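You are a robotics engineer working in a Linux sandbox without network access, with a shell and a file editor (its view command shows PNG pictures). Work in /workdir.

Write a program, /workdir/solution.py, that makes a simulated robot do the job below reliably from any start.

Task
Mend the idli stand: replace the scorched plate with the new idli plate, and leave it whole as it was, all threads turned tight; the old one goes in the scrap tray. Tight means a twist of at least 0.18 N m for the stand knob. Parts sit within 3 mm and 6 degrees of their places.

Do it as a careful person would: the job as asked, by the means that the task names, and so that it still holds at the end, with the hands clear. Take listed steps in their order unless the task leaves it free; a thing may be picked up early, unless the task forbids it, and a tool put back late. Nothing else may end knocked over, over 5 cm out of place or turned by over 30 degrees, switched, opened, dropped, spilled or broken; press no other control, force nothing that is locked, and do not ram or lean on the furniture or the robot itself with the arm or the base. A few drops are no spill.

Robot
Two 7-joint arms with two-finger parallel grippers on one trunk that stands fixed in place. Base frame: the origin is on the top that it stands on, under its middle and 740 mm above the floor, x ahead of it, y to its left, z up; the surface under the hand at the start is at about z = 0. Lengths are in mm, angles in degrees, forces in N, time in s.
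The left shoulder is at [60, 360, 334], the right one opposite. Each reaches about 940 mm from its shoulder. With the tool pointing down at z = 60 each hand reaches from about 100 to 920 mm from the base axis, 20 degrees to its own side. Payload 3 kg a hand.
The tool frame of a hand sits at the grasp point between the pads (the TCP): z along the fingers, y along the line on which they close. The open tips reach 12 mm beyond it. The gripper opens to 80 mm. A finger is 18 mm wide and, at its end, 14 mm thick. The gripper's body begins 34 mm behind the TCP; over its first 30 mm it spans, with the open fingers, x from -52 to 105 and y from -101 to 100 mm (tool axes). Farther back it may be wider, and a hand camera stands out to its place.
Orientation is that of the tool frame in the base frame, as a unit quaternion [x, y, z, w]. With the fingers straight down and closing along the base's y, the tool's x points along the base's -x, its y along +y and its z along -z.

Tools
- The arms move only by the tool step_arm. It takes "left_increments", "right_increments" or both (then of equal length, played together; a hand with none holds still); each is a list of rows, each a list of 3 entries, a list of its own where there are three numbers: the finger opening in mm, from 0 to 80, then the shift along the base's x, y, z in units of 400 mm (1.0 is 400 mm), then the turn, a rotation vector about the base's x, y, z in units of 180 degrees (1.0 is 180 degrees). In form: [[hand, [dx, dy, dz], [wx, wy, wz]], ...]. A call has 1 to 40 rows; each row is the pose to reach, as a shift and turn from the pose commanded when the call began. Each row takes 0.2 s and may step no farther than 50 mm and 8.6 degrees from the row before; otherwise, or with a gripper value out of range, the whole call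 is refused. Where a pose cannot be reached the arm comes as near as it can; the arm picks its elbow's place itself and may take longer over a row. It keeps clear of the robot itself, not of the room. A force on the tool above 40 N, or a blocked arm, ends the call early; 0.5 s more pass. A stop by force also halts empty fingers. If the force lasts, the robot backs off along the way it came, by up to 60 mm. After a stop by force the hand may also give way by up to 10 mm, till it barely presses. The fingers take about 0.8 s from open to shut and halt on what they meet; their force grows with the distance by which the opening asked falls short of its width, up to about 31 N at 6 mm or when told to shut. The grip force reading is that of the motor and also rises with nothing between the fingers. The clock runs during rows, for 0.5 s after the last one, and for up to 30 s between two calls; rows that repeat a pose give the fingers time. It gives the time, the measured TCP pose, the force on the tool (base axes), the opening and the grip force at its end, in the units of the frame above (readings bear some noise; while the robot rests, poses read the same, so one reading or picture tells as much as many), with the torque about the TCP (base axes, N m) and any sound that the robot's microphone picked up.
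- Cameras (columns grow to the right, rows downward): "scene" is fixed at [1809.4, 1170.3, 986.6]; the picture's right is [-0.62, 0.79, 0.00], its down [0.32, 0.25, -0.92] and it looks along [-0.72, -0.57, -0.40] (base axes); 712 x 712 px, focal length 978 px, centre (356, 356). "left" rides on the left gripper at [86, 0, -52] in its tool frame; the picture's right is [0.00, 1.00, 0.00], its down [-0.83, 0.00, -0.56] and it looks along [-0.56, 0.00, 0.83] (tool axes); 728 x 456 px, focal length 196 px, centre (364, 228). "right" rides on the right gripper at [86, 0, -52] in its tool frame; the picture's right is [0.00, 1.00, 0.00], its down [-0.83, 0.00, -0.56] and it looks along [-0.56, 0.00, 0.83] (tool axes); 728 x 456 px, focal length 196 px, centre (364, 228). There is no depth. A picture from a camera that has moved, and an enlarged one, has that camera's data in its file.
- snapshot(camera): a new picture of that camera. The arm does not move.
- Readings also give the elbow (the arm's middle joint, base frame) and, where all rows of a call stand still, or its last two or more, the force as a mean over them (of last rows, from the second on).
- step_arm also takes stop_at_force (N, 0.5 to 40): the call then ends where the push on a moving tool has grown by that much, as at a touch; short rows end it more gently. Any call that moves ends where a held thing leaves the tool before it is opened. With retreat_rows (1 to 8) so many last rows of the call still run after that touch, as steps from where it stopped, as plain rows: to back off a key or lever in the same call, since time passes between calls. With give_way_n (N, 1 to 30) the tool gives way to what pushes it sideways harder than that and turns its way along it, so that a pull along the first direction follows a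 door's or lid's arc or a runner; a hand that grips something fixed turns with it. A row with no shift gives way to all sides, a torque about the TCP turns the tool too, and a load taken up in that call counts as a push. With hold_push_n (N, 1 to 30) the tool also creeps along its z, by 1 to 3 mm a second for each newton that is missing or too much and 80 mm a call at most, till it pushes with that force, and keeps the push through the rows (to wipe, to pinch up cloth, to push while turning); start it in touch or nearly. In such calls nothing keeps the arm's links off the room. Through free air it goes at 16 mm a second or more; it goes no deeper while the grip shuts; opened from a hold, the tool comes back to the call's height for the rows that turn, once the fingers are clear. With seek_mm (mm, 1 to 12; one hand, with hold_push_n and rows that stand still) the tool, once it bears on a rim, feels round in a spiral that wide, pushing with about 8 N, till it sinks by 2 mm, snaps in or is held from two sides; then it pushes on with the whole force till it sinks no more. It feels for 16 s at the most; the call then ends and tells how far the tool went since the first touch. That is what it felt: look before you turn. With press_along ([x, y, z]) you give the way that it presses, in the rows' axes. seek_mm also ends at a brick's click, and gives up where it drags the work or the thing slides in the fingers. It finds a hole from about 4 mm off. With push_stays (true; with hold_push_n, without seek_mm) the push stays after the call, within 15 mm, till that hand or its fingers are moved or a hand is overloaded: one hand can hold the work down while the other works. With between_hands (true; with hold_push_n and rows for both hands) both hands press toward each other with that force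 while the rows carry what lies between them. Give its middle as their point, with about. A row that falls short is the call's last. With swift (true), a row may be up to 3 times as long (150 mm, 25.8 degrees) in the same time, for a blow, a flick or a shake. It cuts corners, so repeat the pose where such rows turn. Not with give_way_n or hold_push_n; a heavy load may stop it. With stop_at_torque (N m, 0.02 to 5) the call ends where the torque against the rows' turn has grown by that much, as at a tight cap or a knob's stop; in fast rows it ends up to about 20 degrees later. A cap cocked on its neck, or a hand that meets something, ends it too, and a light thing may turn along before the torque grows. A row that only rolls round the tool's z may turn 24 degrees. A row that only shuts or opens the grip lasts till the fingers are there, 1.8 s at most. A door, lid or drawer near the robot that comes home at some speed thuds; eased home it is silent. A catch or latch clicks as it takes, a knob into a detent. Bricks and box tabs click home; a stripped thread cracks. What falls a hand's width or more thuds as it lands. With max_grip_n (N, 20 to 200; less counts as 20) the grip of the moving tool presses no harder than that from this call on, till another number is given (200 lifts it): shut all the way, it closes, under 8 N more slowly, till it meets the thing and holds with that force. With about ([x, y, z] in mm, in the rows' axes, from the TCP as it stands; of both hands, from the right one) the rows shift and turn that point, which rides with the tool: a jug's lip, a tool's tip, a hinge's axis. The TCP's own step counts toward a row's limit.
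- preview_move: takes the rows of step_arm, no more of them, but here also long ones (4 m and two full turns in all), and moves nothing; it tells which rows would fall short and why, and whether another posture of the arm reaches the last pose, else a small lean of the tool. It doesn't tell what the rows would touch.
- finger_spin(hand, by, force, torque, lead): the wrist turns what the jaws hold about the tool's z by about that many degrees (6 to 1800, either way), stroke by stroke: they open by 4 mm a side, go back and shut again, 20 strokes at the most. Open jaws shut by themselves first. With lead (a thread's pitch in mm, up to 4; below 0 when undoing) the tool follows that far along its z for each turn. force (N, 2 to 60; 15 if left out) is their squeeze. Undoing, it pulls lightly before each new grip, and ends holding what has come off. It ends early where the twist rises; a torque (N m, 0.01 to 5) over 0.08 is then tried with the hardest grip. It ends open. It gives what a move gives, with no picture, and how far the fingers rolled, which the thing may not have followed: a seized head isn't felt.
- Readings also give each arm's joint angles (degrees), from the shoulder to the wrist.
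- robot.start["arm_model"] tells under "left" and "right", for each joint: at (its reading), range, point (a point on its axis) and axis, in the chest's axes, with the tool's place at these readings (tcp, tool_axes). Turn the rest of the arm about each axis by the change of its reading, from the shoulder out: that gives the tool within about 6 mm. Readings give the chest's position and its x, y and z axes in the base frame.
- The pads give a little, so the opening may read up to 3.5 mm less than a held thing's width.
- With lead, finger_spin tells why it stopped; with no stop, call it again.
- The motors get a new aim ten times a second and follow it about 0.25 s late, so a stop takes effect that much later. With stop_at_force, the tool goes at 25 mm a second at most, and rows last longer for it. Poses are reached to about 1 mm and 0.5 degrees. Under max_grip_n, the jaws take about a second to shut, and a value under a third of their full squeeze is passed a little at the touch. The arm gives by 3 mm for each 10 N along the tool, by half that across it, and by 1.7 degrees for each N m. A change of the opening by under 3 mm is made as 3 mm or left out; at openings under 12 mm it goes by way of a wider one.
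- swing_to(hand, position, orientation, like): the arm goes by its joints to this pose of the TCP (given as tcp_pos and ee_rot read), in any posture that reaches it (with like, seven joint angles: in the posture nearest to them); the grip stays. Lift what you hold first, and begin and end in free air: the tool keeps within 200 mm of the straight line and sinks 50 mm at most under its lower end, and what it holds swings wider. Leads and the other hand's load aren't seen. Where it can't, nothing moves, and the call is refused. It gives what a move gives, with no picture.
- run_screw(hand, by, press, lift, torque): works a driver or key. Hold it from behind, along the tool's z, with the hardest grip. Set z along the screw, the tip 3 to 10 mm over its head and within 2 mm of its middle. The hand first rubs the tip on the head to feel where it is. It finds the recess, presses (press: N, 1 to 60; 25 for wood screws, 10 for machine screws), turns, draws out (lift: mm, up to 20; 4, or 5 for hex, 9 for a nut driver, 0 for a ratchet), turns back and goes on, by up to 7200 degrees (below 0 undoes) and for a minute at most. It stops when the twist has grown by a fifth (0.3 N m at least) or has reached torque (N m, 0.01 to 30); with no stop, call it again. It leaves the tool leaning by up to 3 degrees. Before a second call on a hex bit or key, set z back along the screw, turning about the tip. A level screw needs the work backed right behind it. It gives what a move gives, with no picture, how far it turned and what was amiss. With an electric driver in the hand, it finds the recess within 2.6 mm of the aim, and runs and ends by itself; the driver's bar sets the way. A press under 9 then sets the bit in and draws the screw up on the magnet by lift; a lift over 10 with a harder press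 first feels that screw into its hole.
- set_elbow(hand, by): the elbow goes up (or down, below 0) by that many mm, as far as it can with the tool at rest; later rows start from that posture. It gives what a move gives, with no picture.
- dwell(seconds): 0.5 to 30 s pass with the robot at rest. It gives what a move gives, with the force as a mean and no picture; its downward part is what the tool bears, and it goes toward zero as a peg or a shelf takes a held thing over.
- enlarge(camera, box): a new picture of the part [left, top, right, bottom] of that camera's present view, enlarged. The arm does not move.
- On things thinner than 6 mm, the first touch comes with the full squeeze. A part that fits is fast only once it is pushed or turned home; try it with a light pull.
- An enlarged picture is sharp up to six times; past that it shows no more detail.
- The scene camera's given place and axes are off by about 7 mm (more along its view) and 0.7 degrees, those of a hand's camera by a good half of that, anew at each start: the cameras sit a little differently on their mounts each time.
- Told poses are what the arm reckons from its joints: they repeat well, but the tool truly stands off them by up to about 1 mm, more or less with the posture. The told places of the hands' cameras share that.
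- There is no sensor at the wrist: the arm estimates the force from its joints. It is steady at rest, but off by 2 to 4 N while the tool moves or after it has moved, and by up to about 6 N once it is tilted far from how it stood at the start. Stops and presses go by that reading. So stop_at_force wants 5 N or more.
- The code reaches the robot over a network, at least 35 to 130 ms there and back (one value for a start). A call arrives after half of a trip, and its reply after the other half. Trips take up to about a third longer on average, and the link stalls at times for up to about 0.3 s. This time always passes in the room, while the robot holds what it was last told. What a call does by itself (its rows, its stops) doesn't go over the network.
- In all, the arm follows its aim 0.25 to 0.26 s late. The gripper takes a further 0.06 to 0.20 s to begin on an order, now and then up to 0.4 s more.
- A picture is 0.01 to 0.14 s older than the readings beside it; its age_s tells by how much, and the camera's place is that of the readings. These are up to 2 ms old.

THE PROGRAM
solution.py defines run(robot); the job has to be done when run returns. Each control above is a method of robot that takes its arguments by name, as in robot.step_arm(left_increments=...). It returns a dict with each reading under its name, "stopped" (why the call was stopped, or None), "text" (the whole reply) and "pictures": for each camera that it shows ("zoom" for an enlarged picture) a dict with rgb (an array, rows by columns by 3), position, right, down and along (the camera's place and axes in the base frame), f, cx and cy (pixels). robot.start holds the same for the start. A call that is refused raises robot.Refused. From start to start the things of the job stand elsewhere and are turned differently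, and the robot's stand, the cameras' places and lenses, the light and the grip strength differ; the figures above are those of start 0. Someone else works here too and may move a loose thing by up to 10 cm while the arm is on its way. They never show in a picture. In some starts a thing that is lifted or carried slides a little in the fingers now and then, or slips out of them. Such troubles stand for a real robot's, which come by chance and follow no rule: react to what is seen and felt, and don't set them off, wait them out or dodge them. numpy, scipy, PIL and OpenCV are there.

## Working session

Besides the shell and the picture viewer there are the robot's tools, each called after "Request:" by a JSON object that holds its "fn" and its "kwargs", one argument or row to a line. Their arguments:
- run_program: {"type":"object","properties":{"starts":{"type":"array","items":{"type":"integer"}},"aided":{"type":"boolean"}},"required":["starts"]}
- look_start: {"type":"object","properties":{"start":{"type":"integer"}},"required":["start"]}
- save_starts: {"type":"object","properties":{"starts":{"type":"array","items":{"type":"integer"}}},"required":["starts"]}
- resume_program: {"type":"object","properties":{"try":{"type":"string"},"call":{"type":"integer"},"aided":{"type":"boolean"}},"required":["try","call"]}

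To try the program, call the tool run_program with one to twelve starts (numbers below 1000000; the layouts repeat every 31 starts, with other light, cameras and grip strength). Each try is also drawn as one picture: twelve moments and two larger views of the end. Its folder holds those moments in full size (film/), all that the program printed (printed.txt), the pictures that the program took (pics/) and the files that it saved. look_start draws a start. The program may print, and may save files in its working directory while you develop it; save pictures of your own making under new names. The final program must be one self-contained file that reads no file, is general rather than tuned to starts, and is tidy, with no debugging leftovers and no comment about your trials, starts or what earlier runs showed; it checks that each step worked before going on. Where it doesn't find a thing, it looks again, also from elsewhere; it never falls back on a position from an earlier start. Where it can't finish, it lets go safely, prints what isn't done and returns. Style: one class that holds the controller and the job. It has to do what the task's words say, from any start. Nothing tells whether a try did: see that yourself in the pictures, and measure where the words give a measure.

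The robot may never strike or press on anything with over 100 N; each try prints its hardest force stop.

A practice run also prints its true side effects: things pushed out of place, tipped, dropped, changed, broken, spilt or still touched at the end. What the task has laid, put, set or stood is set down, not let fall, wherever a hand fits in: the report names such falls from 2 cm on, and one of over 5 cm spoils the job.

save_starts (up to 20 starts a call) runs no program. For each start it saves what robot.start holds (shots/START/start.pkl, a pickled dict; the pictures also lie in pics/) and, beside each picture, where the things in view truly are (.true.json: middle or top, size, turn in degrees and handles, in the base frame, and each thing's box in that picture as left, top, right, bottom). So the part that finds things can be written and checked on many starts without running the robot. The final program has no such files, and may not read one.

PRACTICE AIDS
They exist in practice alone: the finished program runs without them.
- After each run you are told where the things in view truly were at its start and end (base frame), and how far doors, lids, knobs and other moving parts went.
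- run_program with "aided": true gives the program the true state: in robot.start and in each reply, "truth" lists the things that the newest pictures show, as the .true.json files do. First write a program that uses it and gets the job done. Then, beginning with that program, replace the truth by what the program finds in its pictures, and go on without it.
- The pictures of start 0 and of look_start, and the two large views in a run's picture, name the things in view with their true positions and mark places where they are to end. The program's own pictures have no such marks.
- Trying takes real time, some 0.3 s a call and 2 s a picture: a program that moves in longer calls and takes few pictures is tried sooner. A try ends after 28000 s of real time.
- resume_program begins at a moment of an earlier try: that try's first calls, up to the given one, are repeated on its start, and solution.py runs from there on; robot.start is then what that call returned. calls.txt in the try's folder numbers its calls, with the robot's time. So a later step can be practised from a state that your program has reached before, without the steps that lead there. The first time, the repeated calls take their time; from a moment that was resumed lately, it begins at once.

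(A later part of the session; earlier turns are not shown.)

```bash
cd /workdir && cp src.py solution.py && awk 'length>128' solution.py | wc -l && python -c "import ast;ast.parse(open('solution.py').read())" && wc -l solution.py && grep -n -i -E "debug|truth|open\(|pickle|trial|start [0-9]|TODO" solution.py
```

```text
0
1640 solution.py
```

```bash
cd /workdir && sed -n 1,420p solution.py
```

```text
"""Mend the idli stand: swap its scorched plate for the new one and screw the knob tight again.

Lengths are in mm and angles in degrees; poses are 4 x 4 matrices in the base frame.
A step that goes wrong raises RuntimeError, upon which the robot looks round and tries it again.
"""
import itertools

import cv2
import numpy as np
from scipy.optimize import least_squares
from scipy.spatial.transform import Rotation

SIDE = {'left': 1, 'right': -1}
DOWN = np.diag([-1.0, 1.0, -1.0])

# The parts; heights count from the underside of each.
PLATE_RADIUS, FACE_TOP, RIM_TOP, HUB_BOTTOM, HUB_TOP = 80, 13.8, 22, 12, 42
LEVELS, FIRST_SEAT, SPACING, STAGGER, ROD_TOP = 4, 18, 30, 60, 164
KNOB_RADIUS, NECK_RADIUS, KNOB_HEIGHT, KNOB_SEAT = 14.4, 9.7, 26, 150
THREAD_LENGTH, THREAD_ANGLE = 6, 6 * 360
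TRAY_SIZE, TRAY_FLOOR, TRAY_TOP = 210, 4, 28
HUB_WIDTH, KNOB_WIDTH, EDGE_WIDTH = (18, 24), (23, 36), (0.7, 14)  # the least and most that the shut fingers read on each

# The way of working.
LEAN = 42           # a hand on a hub leans so far that the rod passes in front of it
LOWEST_ON_ROD = 66.7  # any lower, and the rod's tip meets the camera's bracket
UPRIGHT_CAMERA = 34  # at this lean the hand's camera looks straight down
PAD_MIDDLE, GRIP_DEPTH, KNOB_GRIP = 3, 6, 17
ROLLS = 75, 45, 22.5  # how far the wrist rolls either way on the knob: the most that it has room for
TIPPING = 50, -30   # from one lean to the other the hand turns a knob on the table by nearly a quarter
SCOOP = 44          # banked so far, the open hand gets one fingertip down to the table
WIGGLE = 25         # turning the knob so far on the rod's tip lets it slip on
HOVER, HIGH = 220, 380
KNOB_ROOM = 45      # bare table round a place for the knob
TALLEST = 280       # height granted to whatever else stands on the table
FARTHEST = 780      # a wall may stand behind the table: the hand goes no farther ahead
HUB_SHUT = 12       # this opening squeezes a hub fully, but leaves the rod free if the plate slips out
PUSH = 15           # N on the knob, so that the table holds the stand against the twist
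TIGHT = 0.32        # N m, with a margin over the 0.18 asked for
NIP = 7.5           # the last of the thread is taken in turns of this size
CREEP = 5           # the round foot creeps about so far with the knob that is run off
MOST_STEPS, MOST_TROUBLES = 60, 10
CELL, MAP_HALF, SURVEYED = 5, 900, 650  # the map's grid and half width; how far from the middle things are looked for
KNOB, NEW, SCORCHED = 'knob', 'new plate', 'scorched plate'

# Balls (x, y, z, radius) that fill the hand and wrist, in the tool frame.
HAND_BALLS = np.array([(0, y, -62, 32) for y in (-72, -36, 0, 36, 72)]
                      + [(93, 0, -69, 22), (55, 0, -84, 12), (-40, 0, -66, 22),
                         (0, 0, -115, 46), (0, 0, -160, 48), (0, 0, -215, 50)], float)


def turn(axis, degrees):
    return Rotation.from_rotvec(np.multiply.outer(degrees, np.eye(3)['xyz'.index(axis)]), degrees=True).as_matrix()


def rotvec(rotation):
    return Rotation.from_matrix(rotation).as_rotvec(degrees=True)


def pose(position=(0, 0, 0), rotation=np.eye(3)):
    """A pose, or a stack of them."""
    T = np.zeros(np.broadcast_shapes(np.shape(position)[:-1], np.shape(rotation)[:-2]) + (4, 4))
    T[..., :3, :3], T[..., :3, 3], T[..., 3, 3] = rotation, position, 1
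    return T


def tool_pose(position, yaw, lean, bank=0):
    """The fingers point down; the hand then leans toward `yaw` from them, or banks to the right of that."""
    return pose(position, turn('z', yaw) @ turn('y', lean) @ turn('x', bank) @ DOWN)


def scoop_pose(side, out=71, z=48, bank=SCOOP):
    """The hand banked toward +x, with the finger of one side below the other."""
    return tool_pose((out, 0, z), 90 * side, 0, bank * side)


def transfers(source, goals, turns, leans, yaws=np.arange(-180, 180, 15)):
    """All pairs of a grip at the source and a drop at a goal, with the first and the last lean."""
    yaw, goal, twist = (a.ravel() for a in np.meshgrid(yaws, np.arange(len(goals)), turns))
    return np.stack([tool_pose(source, yaw, leans[0]), tool_pose(np.array(goals)[goal], yaw + twist, leans[-1])], 1)


def nudge(v):
    return pose(v[:3], Rotation.from_rotvec(v[3:], degrees=True).as_matrix())


def at_height(T, z):
    T = T.copy()
    T[..., 2, 3] = z
    return T


def apply(T, points):
    """Points given in a frame, or in each of a stack of frames, as points of the base frame."""
    shift = T[:3, 3] if T.ndim == 2 else T[..., None, :3, 3]
    return np.asarray(points, float) @ np.swapaxes(T[..., :3, :3], -1, -2) + shift


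def apart(A, B):
    return np.linalg.norm(A[..., :2, 3] - B[..., :2, 3], axis=-1)


def alike(A, B):
    return apart(A, B) < 50 and abs(A - B)[:3, :3].max() < 0.3


def yaw_of(T):
    return np.degrees(np.arctan2(-T[..., 0, 1], T[..., 1, 1]))


def heading_of(vector):
    return np.degrees(np.arctan2(vector[..., 1], vector[..., 0]))


def tilt_of(T):
    return np.degrees(np.arccos(np.clip(T[2, 2], -1, 1)))


def wrap(angle, period=360):
    return (angle + period / 2) % period - period / 2


def polar(radius, angle):
    return np.stack([radius * np.cos(np.radians(angle)), radius * np.sin(np.radians(angle))], -1)


def spread(points, gap):
    """Those of the points, taken in their order, that keep a gap from each other."""
    kept = []
    while len(points):
        kept.append(points[0])
        points = points[np.linalg.norm(points - points[0], axis=1) > gap]
    return kept


def outline(circles):
    """Points and outward normals on level circles given as (x, y, z, radius, count)."""
    points, normals = [], []
    for x, y, z, radius, count in circles:
        normals.append(np.c_[polar(1, (np.arange(count) + 0.5) * 360 / count), np.zeros(count)])
        points.append([x, y, z] + radius * normals[-1])
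    return np.vstack(points), np.vstack(normals)


CUPS = [(*polar(46, a), FACE_TOP, 28.5, 30) for a in (0, 120, 240)]
HOLES = [(*polar(r, a + b), FACE_TOP, 3.28, 10)
         for a in (60, 180, 300) for r, b in ((45, 0), (62, -9.75), (62, 9.75))]
RIM = [(0, 0, RIM_TOP, PLATE_RADIUS, 48), (0, 0, RIM_TOP, PLATE_RADIUS - 1.5, 24)]
HUB = [(0, 0, HUB_TOP, 11, 16), (0, 0, HUB_TOP, 4.65, 8)]
FACE, FLAT, PLATE = outline(CUPS + HOLES), outline(CUPS + HOLES + RIM), outline(CUPS + HOLES + RIM + HUB)
UNDERSIDE = outline(CUPS + HOLES + [(0, 0, FACE_TOP, 78.3, 48), (0, 0, FACE_TOP, 79.7, 24), (0, 0, FACE_TOP, 5.5, 24)])
RIM_UNDERSIDE = outline([(0, 0, HUB_BOTTOM, PLATE_RADIUS, 24)])[0]
OVERTURN = pose((0, 0, FACE_TOP + HUB_BOTTOM), turn('x', 180))  # puts a plate's underside where its face was
KNOB_PARTS = (outline([(0, 0, -7.5, KNOB_RADIUS, 24), (0, 0, 7, KNOB_RADIUS, 24), (0, 0, 9, 1, 4)])[0],
              outline([(0, 0, -17, NECK_RADIUS, 24), (0, 0, -7.5, NECK_RADIUS, 24)])[0])
KNOB_RESTS = ([pose((0, 0, 17)), pose((0, 0, 9), turn('x', 180))]  # upright, upside down, and on its side
              + [pose((0, 0, KNOB_RADIUS), turn('z', a) @ turn('y', 90)) for a in range(0, 360, 10)])
FOOT = outline([(0, 0, 2, 60.5, 90)])
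MIDDLE = pose((300, 0, 0))
SIDESTEPS = pose(np.vstack([(0, 0, 0), outline([(0, 0, 0, 1.4, 6), (0, 0, 0, 2.8, 10)])[0]]))  # to feel for a bore's middle

# The middles of balls of 20 mm radius that fill what is carried, from the TCP.
NO_LOAD, KNOB_LOAD = np.zeros((0, 3)), np.array([(0, 0, -10)])
PLATE_LOAD, HANGING_LOAD = outline([(0, 0, -20, 60, 8)])[0], outline([(0, 0, -180, 100, 8)])[0]

AHEAD = {hand: tool_pose((500, 260 * side, 480), 0, 0) for hand, side in SIDE.items()}
ASIDE = {hand: tool_pose((280, 740 * side, 480), 60 * side, 0) for hand, side in SIDE.items()}
PARKED = {hand: tool_pose((100, 1020 * side, 420), 86 * side, 0) for hand, side in SIDE.items()}


class IdliStandMender:
    def __init__(self, robot):
        self.robot = robot
        self.readings = dict(robot.start)
        self.opening = dict.fromkeys(SIDE, 80)
        self.arms = {hand: {key: np.array(value, float) for key, value in robot.start['arm_model'][hand].items()}
                     for hand in SIDE}
        self.chest = pose(robot.start['chest position'], np.transpose(robot.start['chest axes']))
        self.camera_error = {hand: np.eye(4) for hand in SIDE}
        self.calibrated = set()
        self.blank_view = {}
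        for hand in SIDE:
            view = self.as_view(hand, robot.start['pictures'][hand])
            self.blank_view[hand] = dict(view, camera=np.linalg.inv(self.tcp(hand)) @ view['camera'])
        self.table_colour = {}
        self.free = self.tall_distance = None
        self.stand = self.top = self.tray = None   # the stand's foot, its top plate, the scrap tray
        self.home = None                           # the top plate's first pose, till the stand is back there
        self.stack = ['plate %d' % (level + 1) for level in range(LEVELS)]
        self.wanted = list(self.stack)
        self.yaws = []                             # the lowest plate's yaw, as each plate of the stack implied it
        self.lag = 0                               # how far the foot has turned without its plates
        self.count = None                          # plates on the stand when it was last seen
        self.top_scorched = False
        self.screwed = THREAD_ANGLE                # how far the knob is turned onto its thread; None while it is off
        self.knob_hemmed_in = False                # plates are being taken off to get at the knob
        self.twist_reached = None
        self.inspected = False
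        self.missing = None                        # the thing that is in the hand, or lost
        self.blocked = []
        self.lying = {}                            # name: pose, of the loose things on the table
        self.hand = None                           # the hand at work
        self.refuge = None                         # tool pose in which what is held can be set down
        self.cruise = HOVER                        # the height at which the present route is travelled

    # ------------------------------------------------------------------ moving

    def call(self, control, **arguments):
        reply = getattr(self.robot, control)(**arguments)
        self.readings.update(reply)
        return reply

    def tcp(self, hand):
        return pose(self.readings[hand + '_tcp_pos'], Rotation.from_quat(self.readings[hand + '_ee_rot']).as_matrix())

    def rows(self, hand, poses):
        here = self.tcp(hand)
        return {hand + '_increments': [[self.opening[hand], ((T[:3, 3] - here[:3, 3]) / 400).tolist(),
                                        (rotvec(T[:3, :3] @ here[:3, :3].T) / 180).tolist()] for T in poses]}

    def between(self, hand, A, B, share, arc=True):
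        """The pose part way from A to B, on a line that is straight or that bends round the shoulder."""
        position = A[..., :3, 3] + share * (B[..., :3, 3] - A[..., :3, 3])
        if arc:
            shoulder = self.shoulder(hand)
            a, b, line = ((spot[..., :2] - shoulder) @ [1, 1j] for spot in (A[..., 3], B[..., 3], position))
            bend = a * (b / a) ** share
            position[..., :2] = shoulder + polar(np.maximum(abs(line), np.minimum(abs(bend), 300)), np.angle(bend, deg=True))
        whole = rotvec(B[..., :3, :3] @ np.swapaxes(A[..., :3, :3], -1, -2))
        return pose(position, Rotation.from_rotvec(share * whole, degrees=True).as_matrix() @ A[..., :3, :3])

    def move(self, goal, step=45, arc=False, touch=None):
        """Ease the working hand to a pose; with `touch` (N), return whether it met something."""
        hand, start = self.hand, self.tcp(self.hand)
        samples = np.array([self.between(hand, start, goal, s, arc)[:3, 3] for s in np.linspace(0, 1, 21)])
        length = 20 * np.linalg.norm(np.diff(samples, axis=0), axis=1).max()
        angle = np.linalg.norm(rotvec(goal[:3, :3] @ start[:3, :3].T))
        count = int(max(length / step, angle / 8.2) * np.pi / 2) + 1
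        poses = [self.between(hand, start, goal, np.sin(np.pi / 2 * (i + 1) / count) ** 2, arc) for i in range(count)]
        options = {'stop_at_force': touch} if touch else {}
        for first in range(0, count, 40):
            stopped = self.call('step_arm', **self.rows(hand, poses[first:first + 40]), **options)['stopped']
            if stopped and touch and 'force on the tool' in stopped:
                return True
            if stopped:
                raise RuntimeError('the %s hand %s' % (hand, stopped))
        if np.linalg.norm(self.tcp(hand)[:3, 3] - goal[:3, 3]) > 15:
            raise RuntimeError('the %s hand fell short of its goal' % hand)
        return False

    def settle(self, goal):
        """Take out what error is left after a move in free air."""
        for _ in range(3):
            self.call('dwell', seconds=0.5)
            miss = np.linalg.inv(goal) @ self.tcp(self.hand)
            if np.linalg.norm(miss[:3, 3]) < 0.4 and np.linalg.norm(rotvec(miss[:3, :3])) < 0.3:
                return
            self.move(goal)

    def lift(self, z, **options):
        return self.move(at_height(self.tcp(self.hand), z), **options)

    def cross(self, goal, step=30):
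        """Go over to hover above a pose, at the height that the route calls for."""
        if self.tcp(self.hand)[2, 3] < self.cruise - 10:
            self.lift(self.cruise, step=step)
        self.move(at_height(goal, self.cruise), step, arc=True)
        if self.cruise > HOVER:
            self.lift(HOVER, step=step)
        self.call('dwell', seconds=0.5)

    def in_reach(self, poses):
        return 'every row is in reach' in self.robot.preview_move(**self.rows(self.hand, poses))['text']

    def ways_up(self, z):
        """Ways from here to a height: straight up, then the roomiest that turn first and veer to the table's middle."""
        here = self.tcp(self.hand)
        yield [at_height(here, z)]
        yaw, share = (a.ravel() for a in np.meshgrid(np.arange(-90, 91, 15), (0, 0.3, 0.6, 1)))
        turned = pose(here[:3, 3], turn('z', yaw) @ here[:3, :3])
        goals = pose(np.outer(share, (MIDDLE - here)[:3, 3] * (1, 1, 0))) @ at_height(turned, z)
        ways = np.stack([turned, at_height(turned, max(here[2, 3], HOVER - 20)), goals], 1)
        joints, merit = np.tile(self.readings[self.hand + '_joint angles'], (len(ways), 1)), -abs(yaw) / 5 - 20 * share
        for T in ways.swapaxes(0, 1):
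            joints, margin = self.track(self.hand, joints, T, 8)
            merit += margin
        yield from ways[np.argsort(-merit)[:20]]

    def rise(self, z):
        """Take the empty hand up, keeping clear of the robot."""
        way = next(filter(self.in_reach, self.ways_up(z)), None)
        if way is not None:
            for T in way:
                self.move(T, 35)
        elif self.tcp(self.hand)[2, 3] < HOVER - 25 or not self.swing_to(AHEAD[self.hand]):
            self.lift(z, step=35)

    def set_fingers(self, opening):
        self.opening[self.hand] = opening
        self.call('step_arm', **self.rows(self.hand, [self.tcp(self.hand)]))

    def roll(self, angle, step, **options):
        """Turn the tool about its own axis, clockwise as seen from behind."""
        start, count = self.tcp(self.hand), int(abs(angle) / step) + 1
        poses = [start @ pose(rotation=turn('z', angle * (i + 1) / count)) for i in range(count)]
        poses = [start] * (3 if 'hold_push_n' in options else 0) + poses
        stopped = self.call('step_arm', **self.rows(self.hand, poses), **options)['stopped']
        if stopped:
            raise RuntimeError('the %s hand %s' % (self.hand, stopped))

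    def holds(self, width):
        return width[0] < self.readings[self.hand + '_gripper_width'] < width[1]

    def check_held(self, width, name):
        if not self.holds(width):
            raise RuntimeError('the %s has slipped out' % name)

    def swing_to(self, goal, joints=None):
        """Go to a pose by the joints; return whether there is such a way."""
        if joints is None:
            options, margin = self.postures(self.hand, goal[None])
            joints = options[0, margin[0].argmax()]
        way = self.forward(self.hand, np.linspace(self.readings[self.hand + '_joint angles'], joints, 12))[0]
        ahead = (apply(way, HAND_BALLS[:, :3])[..., 0] + HAND_BALLS[:, 3]).max(1)
        if ahead.max() > max(FARTHEST, ahead[0]):
            return False
        try:
            reply = self.call('swing_to', hand=self.hand, position=goal[:3, 3].tolist(), like=joints.tolist(),
                              orientation=Rotation.from_matrix(goal[:3, :3]).as_quat().tolist())
        except self.robot.Refused:
            return False
        if reply['stopped']:
            raise RuntimeError('the %s hand %s' % (self.hand, reply['stopped']))
        return True

    def swing(self, hand, goal, joints=None):
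        """Take an empty hand up and over to a pose high above the table; return whether it got there."""
        self.hand = hand
        if apart(self.tcp(hand), PARKED[hand]) < 50:
            self.move(ASIDE[hand], arc=True)
        if self.tcp(hand)[2, 3] < HIGH - 10:
            self.rise(HIGH)
        return self.swing_to(goal, joints) or self.swing_to(AHEAD[hand]) and self.swing_to(goal, joints)

    def park(self, hand):
        """Stretch an arm out to its side, clear of the table and of the other arm."""
        if apart(self.tcp(hand), PARKED[hand]) > 20:
            if not self.swing(hand, ASIDE[hand]):
                raise RuntimeError('the %s arm cannot get out of the way' % hand)
            self.move(PARKED[hand], arc=True)

    def take_turn(self, hand):
        self.park(next(other for other in SIDE if other != hand))
        self.hand = hand

    # ------------------------------------------------------------------ planning

    def shoulder(self, hand):
        return apply(self.chest, self.arms[hand]['point'][0])[:2]

    def forward(self, hand, joints):
        """Tool poses, and the joints' points and axes, for rows of joint angles."""
        arm, T = self.arms[hand], np.tile(self.chest, (len(joints), 1, 1))
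        points, axes = [], []
        for angle, point, axis in zip((joints - arm['at']).T, arm['point'], arm['axis']):
            points.append(T[:, :3, :3] @ point + T[:, :3, 3])
            axes.append(T[:, :3, :3] @ axis)
            rotation = Rotation.from_rotvec(np.outer(angle, axis), degrees=True).as_matrix()
            T = T @ pose(point - rotation @ point, rotation)
        return T @ pose(arm['tcp'], arm['tool_axes'].T), np.stack(points, 1), np.stack(axes, 1)

    def track(self, hand, joints, goals, rounds=3, load=NO_LOAD):
        """Lead the joints to the goals as the arm would; return them with the margin that is left."""
        low, high = self.arms[hand]['range'].T
        for left in range(rounds, -1, -1):
            T, points, axes = self.forward(hand, joints)
            miss = np.c_[(goals[:, :3, 3] - T[:, :3, 3]) / 300,
                         np.radians(rotvec(goals[:, :3, :3] @ T[:, :3, :3].transpose(0, 2, 1)))]
            if left:
                J = np.dstack([np.cross(axes, T[:, None, :3, 3] - points) / 300, axes])
                change = np.degrees(J @ np.linalg.solve(J.transpose(0, 2, 1) @ J + 0.003 * np.eye(6), miss[..., None]))
                change = change[..., 0] / np.maximum(1, abs(change).max(1) / 30)
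                joints = np.clip(joints + change, low, high)
        margin = np.minimum(self.clearance(hand, T, points, axes, load), 3 * np.minimum(joints - low, high - joints).min(1))
        return joints, np.where(np.linalg.norm(miss, axis=1) < 0.01, np.minimum(margin, 45), -99)

    def clearance(self, hand, T, points, axes, load):
        """Least distance of the arm and its load from the robot and from what stands about."""
        def beside(start, end, radius):
            line = np.subtract(end, start)
            share = np.clip((balls - start) @ line / (line @ line), 0, 1)
            return np.linalg.norm(balls - start - share[..., None] * line, axis=-1) - radius

        def over(distance, top):
            return np.hypot(np.maximum(distance, 0), np.maximum(balls[..., 2] - top, 0))

        elbow, wrist = points[:, 3], points[:, 4]
        forearm = wrist - axes[:, 4] * np.sum((wrist - elbow) * axes[:, 4], 1, keepdims=True)
        arm = [(points[:, 1] + points[:, 2]) / 2, points[:, 2], elbow + 45 * axes[:, 3], elbow - 45 * axes[:, 3],
               0.7 * forearm + 0.3 * wrist, 0.35 * forearm + 0.65 * wrist, wrist + 55 * axes[:, 5], wrist - 55 * axes[:, 5]]
        balls = np.concatenate([np.stack(arm, 1), apply(T, HAND_BALLS[:, :3]), load + T[:, None, :3, 3]], 1)
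        radii = np.r_[np.full(len(arm), 58), HAND_BALLS[:, 3], np.full(len(load), 20)]
        x, y = self.shoulder(hand)
        own_base = np.minimum(beside((x + 24, y, 0), (x + 24, y, 340), 81), beside((x - 56, y, 350), (x + 56, y, 350), 66))
        own_base[:, :5] = np.inf
        trunk = [beside((0, 0, 110), (-190, 0, 1000), 18), beside((-80, 0, 0), (30, 0, 0), 89)]
        other_arm = [beside((x + 24, -y, 0), (x + 24, -y, 340), 81), beside((x - 56, -y, 350), (x + 56, -y, 350), 100),
                     beside((x, -y, 334), (x, -1.5 * y, 620), 80)]
        gaps = np.min([own_base, *trunk, *other_arm], 0)
        guarded = np.arange(len(radii)) < len(arm) + len(HAND_BALLS)  # what the robot keeps clear of itself by itself
        gaps = [np.maximum(gaps, guarded * (gaps + radii + 25) / 2), FARTHEST - balls[..., 0]]
        if self.tall_distance is not None:
            gaps.append(over(self.from_tall(balls), TALLEST))
            away = np.linalg.norm(balls[..., :2] - self.stand[:2, 3], axis=-1)
            stand = np.minimum(over(away - PLATE_RADIUS, self.seat(len(self.stack) - 1) + RIM_TOP), over(away - 15, ROD_TOP))
            gaps.append(np.where(((apart(T, self.stand) > 30) & (len(load) == 0))[:, None], stand, np.inf))
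        return (np.min(gaps, 0) - radii).min(1)

    def from_tall(self, points):
        """How far points are from the nearest tall thing, as seen from above."""
```

Request:
{"fn": "run_program", "kwargs": {
  "starts": [322,323,324,325,326,327,328,329,330,331,332,333]
}}

```text
start 322: the program ran to its end; ended at 1136 s after 798 calls; force stops 0; side effects: none; picture: runs/061_start322/film.png
truly, at the start (base frame, mm): idli stand foot middle [394.0, 87.0, 82.0], turned -44.0 degrees; idli plate middle [359.0, 315.0, 21.0], turned -98.0 degrees; idli plate middle [394.0, 87.0, 69.0], turned 16.0 degrees; idli plate middle [394.0, 87.0, 99.0], turned -44.0 degrees; idli plate middle [395.0, 88.0, 129.0], turned 16.0 degrees; stand knob middle [394.0, 87.0, 163.0], turned -44.0 degrees; scorched plate middle [394.0, 87.0, 39.0], turned -44.0 degrees; scrap top [386.0, -179.0, 4.0], turned -88.0 degrees; idli stand leaflet middle [648.0, 62.0, 133.0], turned -98.0 degrees; scrap tray middle [386.0, -179.0, 14.0], turned -88.0 degrees
truly, at the end (base frame, mm): idli stand foot middle [394.0, 88.0, 82.0], turned -43.0 degrees; idli plate middle [394.0, 88.0, 39.0], turned -163.0 degrees; idli plate middle [395.0, 88.0, 69.0], turned 17.0 degrees; idli plate middle [395.0, 88.0, 99.0], turned -44.0 degrees; idli plate middle [395.0, 88.0, 129.0], turned 16.0 degrees; stand knob middle [394.0, 88.0, 163.0], turned -4.0 degrees; scorched plate middle [387.0, -179.0, 25.0], turned -30.0 degrees; scrap top [386.0, -179.0, 4.0], turned -88.0 degrees
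restack: the plate 3 is not where it was
Done: the stand is mended, its knob tightened with about 0.36 N m.

start 323: the program ran to its end; ended at 1290 s after 826 calls; force stops 0; side effects: none; picture: runs/061_start323/film.png
truly, at the start (base frame, mm): idli stand foot middle [321.0, 104.0, 82.0], turned -65.0 degrees; idli plate middle [345.0, 268.0, 21.0], turned 29.0 degrees; idli plate middle [321.0, 104.0, 69.0], turned 18.0 degrees; idli plate middle [322.0, 104.0, 99.0], turned -31.0 degrees; idli plate middle [321.0, 104.0, 129.0], turned 29.0 degrees; stand knob middle [321.0, 104.0, 163.0], turned -64.0 degrees; scorched plate middle [322.0, 104.0, 39.0], turned -32.0 degrees; scrap top [301.0, -154.0, 4.0], turned -102.0 degrees; idli stand leaflet middle [659.0, 3.0, 133.0], turned -98.0 degrees; scrap tray middle [301.0, -154.0, 14.0], turned -102.0 degrees
truly, at the end (base frame, mm): idli stand foot middle [323.0, 104.0, 82.0], turned -64.0 degrees; idli plate middle [322.0, 104.0, 39.0], turned -31.0 degrees; idli plate middle [322.0, 104.0, 69.0], turned 29.0 degrees; idli plate middle [322.0, 104.0, 99.0], turned -32.0 degrees; idli plate middle [322.0, 104.0, 129.0], turned 148.0 degrees; stand knob middle [323.0, 104.0, 163.0], turned -26.0 degrees; scorched plate middle [302.0, -154.0, 25.0], turned -27.0 degrees; scrap top [301.0, -154.0, 4.0], turned -102.0 degrees
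loosen: the stand is not as it was left
put back: the stand is not as it was left
Done: the stand is mended, its knob tightened with about 0.47 N m.

start 324: the program ran to its end; ended at 1164 s after 776 calls; force stops 0; side effects: none; picture: runs/061_start324/film.png
truly, at the start (base frame, mm): idli stand foot middle [327.0, 170.0, 82.0], turned -68.0 degrees; idli plate middle [243.0, 323.0, 21.0], turned -89.0 degrees; idli plate middle [327.0, 170.0, 69.0], turned -8.0 degrees; idli plate middle [327.0, 170.0, 99.0], turned -68.0 degrees; idli plate middle [327.0, 170.0, 129.0], turned -8.0 degrees; stand knob middle [327.0, 170.0, 163.0], turned -68.0 degrees; scorched plate middle [327.0, 170.0, 39.0], turned -68.0 degrees; scrap top [330.0, -95.0, 4.0], turned -95.0 degrees; idli stand leaflet middle [608.0, -22.0, 133.0], turned -75.0 degrees; scrap tray middle [330.0, -95.0, 14.0], turned -95.0 degrees
truly, at the end (base frame, mm): idli stand foot middle [329.0, 170.0, 82.0], turned -65.0 degrees; idli plate middle [328.0, 170.0, 39.0], turned -65.0 degrees; idli plate middle [328.0, 169.0, 69.0], turned -6.0 degrees; idli plate middle [328.0, 169.0, 99.0], turned -66.0 degrees; idli plate middle [329.0, 169.0, 129.0], turned -7.0 degrees; stand knob middle [329.0, 170.0, 163.0], turned -38.0 degrees; scorched plate middle [330.0, -95.0, 25.0], turned -60.0 degrees; scrap top [330.0, -95.0, 4.0], turned -95.0 degrees
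restack: the plate 4 is not where it was
Done: the stand is mended, its knob tightened with about 0.44 N m.

start 325: the program ran to its end; ended at 1127 s after 775 calls; force stops 0; side effects: none; picture: runs/061_start325/film.png
truly, at the start (base frame, mm): idli stand foot middle [333.0, 160.0, 82.0], turned -129.0 degrees; idli plate middle [412.0, 223.0, 27.0], turned -88.0 degrees; idli plate middle [333.0, 159.0, 69.0], turned -69.0 degrees; idli plate middle [333.0, 159.0, 99.0], turned -129.0 degrees; idli plate middle [333.0, 160.0, 129.0], turned -69.0 degrees; stand knob middle [333.0, 160.0, 163.0], turned -129.0 degrees; scorched plate middle [333.0, 161.0, 39.0], turned -133.0 degrees; scrap top [186.0, -125.0, 4.0], turned 85.0 degrees; idli stand leaflet middle [628.0, -108.0, 133.0], turned -106.0 degrees
truly, at the end (base frame, mm): idli stand foot middle [333.0, 160.0, 82.0], turned -129.0 degrees; idli plate middle [333.0, 159.0, 39.0], turned -128.0 degrees; idli plate middle [333.0, 160.0, 69.0], turned -69.0 degrees; idli plate middle [333.0, 160.0, 99.0], turned -128.0 degrees; idli plate middle [333.0, 159.0, 129.0], turned -69.0 degrees; stand knob middle [333.0, 160.0, 163.0], turned -98.0 degrees; scorched plate middle [187.0, -126.0, 25.0], turned -121.0 degrees; scrap top [186.0, -125.0, 4.0], turned 85.0 degrees
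Done: the stand is mended, its knob tightened with about 0.39 N m.

start 326: the program ran to its end; ended at 1089 s after 736 calls; force stops 0; side effects: none; picture: runs/061_start326/film.png
truly, at the start (base frame, mm): idli stand foot middle [329.0, 85.0, 82.0], turned -77.0 degrees; idli plate middle [230.0, 220.0, 21.0], turned -83.0 degrees; idli plate middle [329.0, 85.0, 69.0], turned -17.0 degrees; idli plate middle [329.0, 86.0, 99.0], turned -77.0 degrees; idli plate middle [329.0, 86.0, 129.0], turned -17.0 degrees; stand knob middle [329.0, 85.0, 163.0], turned -77.0 degrees; scorched plate middle [329.0, 85.0, 39.0], turned -77.0 degrees; scrap top [353.0, -223.0, 4.0], turned -56.0 degrees; idli stand leaflet middle [575.0, 177.0, 133.0], turned -99.0 degrees; scrap tray middle [353.0, -223.0, 14.0], turned -56.0 degrees
truly, at the end (base frame, mm): idli stand foot middle [330.0, 85.0, 82.0], turned -78.0 degrees; idli plate middle [329.0, 84.0, 39.0], turned 162.0 degrees; idli plate middle [329.0, 84.0, 69.0], turned -18.0 degrees; idli plate middle [329.0, 84.0, 99.0], turned -79.0 degrees; idli plate middle [329.0, 84.0, 129.0], turned -19.0 degrees; stand knob middle [330.0, 85.0, 163.0], turned -48.0 degrees; scorched plate middle [352.0, -223.0, 25.0], turned -104.0 degrees; scrap top [353.0, -223.0, 4.0], turned -56.0 degrees
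Done: the stand is mended, its knob tightened with about 0.54 N m.

start 327: the program ran to its end; ended at 1093 s after 760 calls; force stops 0; side effects: none; picture: runs/061_start327/film.png
truly, at the start (base frame, mm): idli stand foot middle [387.0, 274.0, 84.0], turned -87.0 degrees; idli plate middle [382.0, 403.0, 24.0], turned -110.0 degrees; idli plate middle [387.0, 275.0, 70.0], turned -48.0 degrees; idli plate middle [387.0, 274.0, 100.0], turned -93.0 degrees; idli plate middle [387.0, 273.0, 130.0], turned -33.0 degrees; stand knob middle [386.0, 272.0, 164.0], turned -84.0 degrees; scorched plate middle [387.0, 275.0, 40.0], turned -87.0 degrees; scrap top [319.0, -102.0, 4.0], turned -67.0 degrees; idli stand leaflet middle [641.0, 249.0, 133.0], turned -91.0 degrees
truly, at the end (base frame, mm): idli stand foot middle [386.0, 275.0, 82.0], turned -81.0 degrees; idli plate middle [386.0, 275.0, 39.0], turned -91.0 degrees; idli plate middle [387.0, 274.0, 69.0], turned -32.0 degrees; idli plate middle [386.0, 274.0, 99.0], turned -92.0 degrees; idli plate middle [386.0, 274.0, 129.0], turned -32.0 degrees; stand knob middle [387.0, 275.0, 163.0], turned -51.0 degrees; scorched plate middle [319.0, -102.0, 25.0], turned -77.0 degrees; scrap top [319.0, -102.0, 4.0], turned -67.0 degrees
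Done: the stand is mended, its knob tightened with about 0.39 N m.

start 328: the program ran to its end; ended at 1175 s after 777 calls; force stops 0; side effects: none; picture: runs/061_start328/film.png
truly, at the start (base frame, mm): idli stand foot middle [226.0, -209.0, 82.0], turned 76.0 degrees; idli plate middle [272.0, -361.0, 21.0], turned 71.0 degrees; idli plate middle [226.0, -209.0, 69.0], turned 136.0 degrees; idli plate middle [226.0, -209.0, 99.0], turned 76.0 degrees; idli plate middle [225.0, -209.0, 129.0], turned 136.0 degrees; stand knob middle [226.0, -209.0, 163.0], turned 76.0 degrees; scorched plate middle [226.0, -209.0, 39.0], turned 76.0 degrees; scrap top [299.0, 118.0, 4.0], turned 71.0 degrees; scrap tray middle [299.0, 118.0, 14.0], turned 71.0 degrees
truly, at the end (base frame, mm): idli stand foot middle [225.0, -209.0, 82.0], turned 78.0 degrees; idli plate middle [225.0, -209.0, 39.0], turned 77.0 degrees; idli plate middle [225.0, -209.0, 69.0], turned 137.0 degrees; idli plate middle [225.0, -209.0, 99.0], turned 77.0 degrees; idli plate middle [225.0, -209.0, 129.0], turned 136.0 degrees; stand knob middle [225.0, -209.0, 163.0], turned 152.0 degrees; scorched plate middle [299.0, 118.0, 25.0], turned 78.0 degrees; scrap top [299.0, 118.0, 4.0], turned 71.0 degrees
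restack: the plate 3 is not where it was
Done: the stand is mended, its knob tightened with about 0.41 N m.

start 329: the program ran to its end; ended at 1153 s after 797 calls; force stops 0; side effects: none; picture: runs/061_start329/film.png
truly, at the start (base frame, mm): idli stand foot middle [177.0, 146.0, 82.0], turned -82.0 degrees; idli plate middle [256.0, 401.0, 21.0], turned -107.0 degrees; idli plate middle [177.0, 146.0, 69.0], turned -22.0 degrees; idli plate middle [178.0, 146.0, 99.0], turned -82.0 degrees; idli plate middle [178.0, 146.0, 129.0], turned -22.0 degrees; stand knob middle [177.0, 146.0, 163.0], turned -82.0 degrees; scorched plate middle [177.0, 146.0, 39.0], turned -82.0 degrees; scrap top [218.0, -109.0, 4.0], turned -59.0 degrees; idli stand leaflet middle [593.0, 264.0, 133.0], turned -94.0 degrees
truly, at the end (base frame, mm): idli stand foot middle [180.0, 181.0, 82.0], turned -72.0 degrees; idli plate middle [180.0, 180.0, 39.0], turned -72.0 degrees; idli plate middle [180.0, 180.0, 69.0], turned -13.0 degrees; idli plate middle [180.0, 180.0, 99.0], turned 46.0 degrees; idli plate middle [181.0, 180.0, 129.0], turned -14.0 degrees; stand knob middle [180.0, 181.0, 163.0], turned -36.0 degrees; scorched plate middle [218.0, -110.0, 25.0], turned -75.0 degrees; scrap top [218.0, -109.0, 4.0], turned -59.0 degrees
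put knob on: the fingers missed the knob
put back: the stand is not as it was left
Done: the stand is mended, its knob tightened with about 0.60 N m.

start 330: the program ran to its end; ended at 1139 s after 757 calls; force stops 0; side effects: none; picture: runs/061_start330/film.png
truly, at the start (base frame, mm): idli stand foot middle [320.0, 144.0, 82.0], turned -52.0 degrees; idli plate middle [226.0, 248.0, 21.0], turned -75.0 degrees; idli plate middle [321.0, 144.0, 69.0], turned 8.0 degrees; idli plate middle [320.0, 145.0, 99.0], turned -52.0 degrees; idli plate middle [321.0, 145.0, 129.0], turned 8.0 degrees; stand knob middle [320.0, 144.0, 163.0], turned -52.0 degrees; scorched plate middle [320.0, 144.0, 39.0], turned -52.0 degrees; scrap top [299.0, -125.0, 4.0], turned -81.0 degrees; idli stand leaflet middle [629.0, 197.0, 133.0], turned -86.0 degrees; scrap tray middle [299.0, -125.0, 14.0], turned -81.0 degrees
truly, at the end (base frame, mm): idli stand foot middle [321.0, 147.0, 82.0], turned -51.0 degrees; idli plate middle [321.0, 147.0, 39.0], turned -51.0 degrees; idli plate middle [322.0, 147.0, 69.0], turned 9.0 degrees; idli plate middle [322.0, 146.0, 99.0], turned -52.0 degrees; idli plate middle [322.0, 146.0, 129.0], turned 8.0 degrees; stand knob middle [321.0, 147.0, 163.0], turned -39.0 degrees; scorched plate middle [301.0, -125.0, 25.0], turned -52.0 degrees; scrap top [299.0, -125.0, 4.0], turned -81.0 degrees
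Done: the stand is mended, its knob tightened with about 0.38 N m.

start 331: the program ran to its end; ended at 1125 s after 753 calls; force stops 0; side effects: none; picture: runs/061_start331/film.png
truly, at the start (base frame, mm): idli stand foot middle [358.0, 295.0, 82.0], turned -111.0 degrees; idli plate middle [294.0, 444.0, 21.0], turned -85.0 degrees; idli plate middle [359.0, 295.0, 69.0], turned -58.0 degrees; idli plate middle [359.0, 295.0, 99.0], turned -118.0 degrees; idli plate middle [359.0, 295.0, 129.0], turned -58.0 degrees; stand knob middle [358.0, 295.0, 163.0], turned -112.0 degrees; scorched plate middle [359.0, 294.0, 39.0], turned -126.0 degrees; scrap top [304.0, 5.0, 4.0], turned -68.0 degrees; idli stand leaflet middle [622.0, 175.0, 133.0], turned -100.0 degrees; scrap tray middle [304.0, 5.0, 14.0], turned -68.0 degrees
truly, at the end (base frame, mm): idli stand foot middle [359.0, 296.0, 82.0], turned -109.0 degrees; idli plate middle [359.0, 296.0, 39.0], turned 124.0 degrees; idli plate middle [358.0, 295.0, 69.0], turned -57.0 degrees; idli plate middle [358.0, 296.0, 99.0], turned -117.0 degrees; idli plate middle [358.0, 296.0, 129.0], turned -57.0 degrees; stand knob middle [359.0, 296.0, 163.0], turned -93.0 degrees; scorched plate middle [305.0, 5.0, 25.0], turned -124.0 degrees; scrap top [304.0, 5.0, 4.0], turned -68.0 degrees
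Done: the stand is mended, its knob tightened with about 0.32 N m.

start 332: the program ran to its end; ended at 1099 s after 776 calls; force stops 0; side effects: none; picture: runs/061_start332/film.png
truly, at the start (base frame, mm): idli stand foot middle [391.0, 388.0, 82.0], turned -61.0 degrees; idli plate middle [260.0, 457.0, 21.0], turned -78.0 degrees; idli plate middle [391.0, 388.0, 69.0], turned -1.0 degrees; idli plate middle [391.0, 389.0, 99.0], turned -61.0 degrees; idli plate middle [391.0, 389.0, 129.0], turned -1.0 degrees; stand knob middle [391.0, 388.0, 163.0], turned -61.0 degrees; scorched plate middle [391.0, 388.0, 39.0], turned -61.0 degrees; scrap top [344.0, -3.0, 4.0], turned -93.0 degrees; idli stand leaflet middle [656.0, 236.0, 133.0], turned -82.0 degrees; scrap tray middle [344.0, -3.0, 14.0], turned -93.0 degrees
truly, at the end (base frame, mm): idli stand foot middle [393.0, 387.0, 82.0], turned -60.0 degrees; idli plate middle [393.0, 387.0, 39.0], turned -60.0 degrees; idli plate middle [393.0, 387.0, 69.0], turned 0.0 degrees; idli plate middle [393.0, 388.0, 99.0], turned -60.0 degrees; idli plate middle [393.0, 387.0, 129.0], turned -1.0 degrees; stand knob middle [393.0, 387.0, 163.0], turned 81.0 degrees; scorched plate middle [344.0, -3.0, 25.0], turned -105.0 degrees; scrap top [344.0, -3.0, 4.0], turned -94.0 degrees
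restack: the plate 4 is not where it was
Done: the stand is mended, its knob tightened with about 0.53 N m.

start 333: the program ran to its end; ended at 1218 s after 854 calls; force stops 0; side effects: none; picture: runs/061_start333/film.png
truly, at the start (base frame, mm): idli stand foot middle [363.0, 197.0, 82.0], turned -41.0 degrees; idli plate middle [292.0, 335.0, 21.0], turned -70.0 degrees; idli plate middle [363.0, 197.0, 69.0], turned 19.0 degrees; idli plate middle [363.0, 198.0, 99.0], turned -41.0 degrees; idli plate middle [363.0, 198.0, 129.0], turned 19.0 degrees; stand knob middle [363.0, 197.0, 163.0], turned -41.0 degrees; scorched plate middle [363.0, 197.0, 39.0], turned -41.0 degrees; scrap top [377.0, -65.0, 4.0], turned -107.0 degrees; idli stand leaflet middle [666.0, 215.0, 133.0], turned -95.0 degrees; scrap tray middle [377.0, -65.0, 14.0], turned -107.0 degrees
truly, at the end (base frame, mm): idli stand foot middle [363.0, 198.0, 82.0], turned -40.0 degrees; idli plate middle [363.0, 198.0, 39.0], turned -41.0 degrees; idli plate middle [363.0, 198.0, 69.0], turned 19.0 degrees; idli plate middle [363.0, 198.0, 99.0], turned -41.0 degrees; idli plate middle [363.0, 198.0, 129.0], turned 19.0 degrees; stand knob middle [363.0, 198.0, 163.0], turned -3.0 degrees; scorched plate middle [377.0, -65.0, 25.0], turned -34.0 degrees; scrap top [377.0, -65.0, 4.0], turned -107.0 degrees
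restack: the plate 3 is not where it was
restack: the left hand stopped in row 8 (left hand): the held thing left the tool; the commanded pose is now the measured one
Done: the stand is mended, its knob tightened with about 0.37 N m.
```

View /workdir/runs/061_start329/film.png

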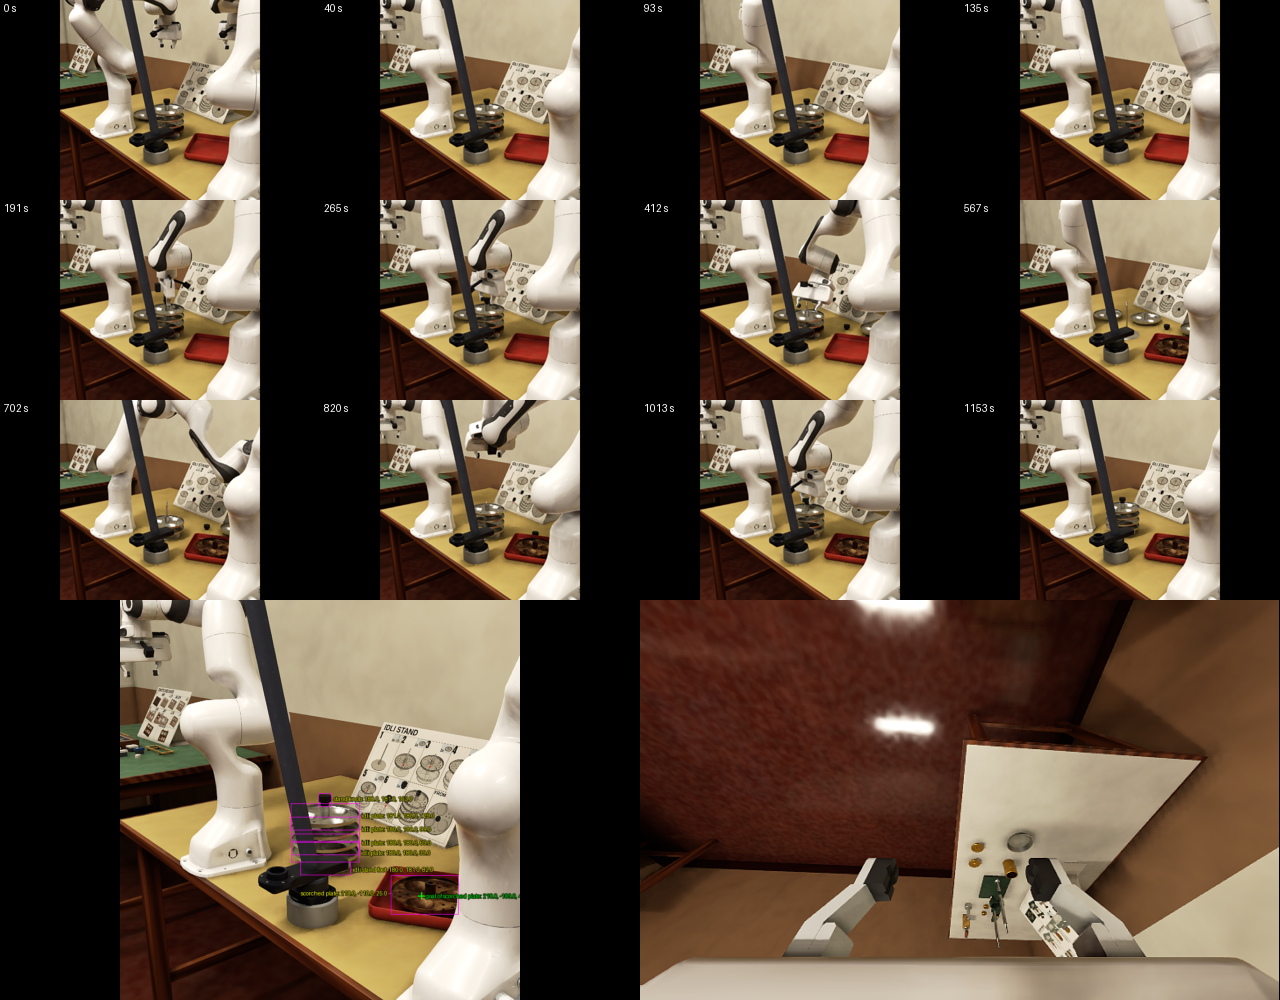

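```bash
cd /workdir && cat runs/061_start329/printed.txt; ls runs/061_start329; wc -l runs/061_start329/calls.txt; head -30 runs/061_start329/calls.txt | cut -c1-200
```

```text
put knob on: the fingers missed the knob
put back: the stand is not as it was left
Done: the stand is mended, its knob tightened with about 0.60 N m.
calls.txt
film
film.png
pics
printed.txt
solution.py
797 runs/061_start329/calls.txt
1 3.6 s swing_to
2 7.2 s step_arm
3 9.1 s swing_to
4 9.2 s snapshot
5 12.4 s swing_to
6 16.0 s step_arm
7 19.5 s step_arm
8 22.6 s swing_to
9 22.6 s snapshot
10 25.9 s swing_to
11 29.4 s step_arm
12 33.0 s step_arm
13 34.5 s swing_to
14 34.6 s snapshot
15 36.3 s swing_to
16 39.8 s step_arm
17 43.4 s step_arm
18 45.1 s swing_to
19 45.1 s snapshot
20 52.6 s swing_to
21 53.7 s dwell
22 53.7 s enlarge
23 57.8 s swing_to
24 58.9 s dwell
25 58.9 s enlarge
26 61.0 s swing_to
27 62.1 s step_arm
28 63.2 s dwell
29 63.2 s enlarge
30 63.5 s preview_move
```

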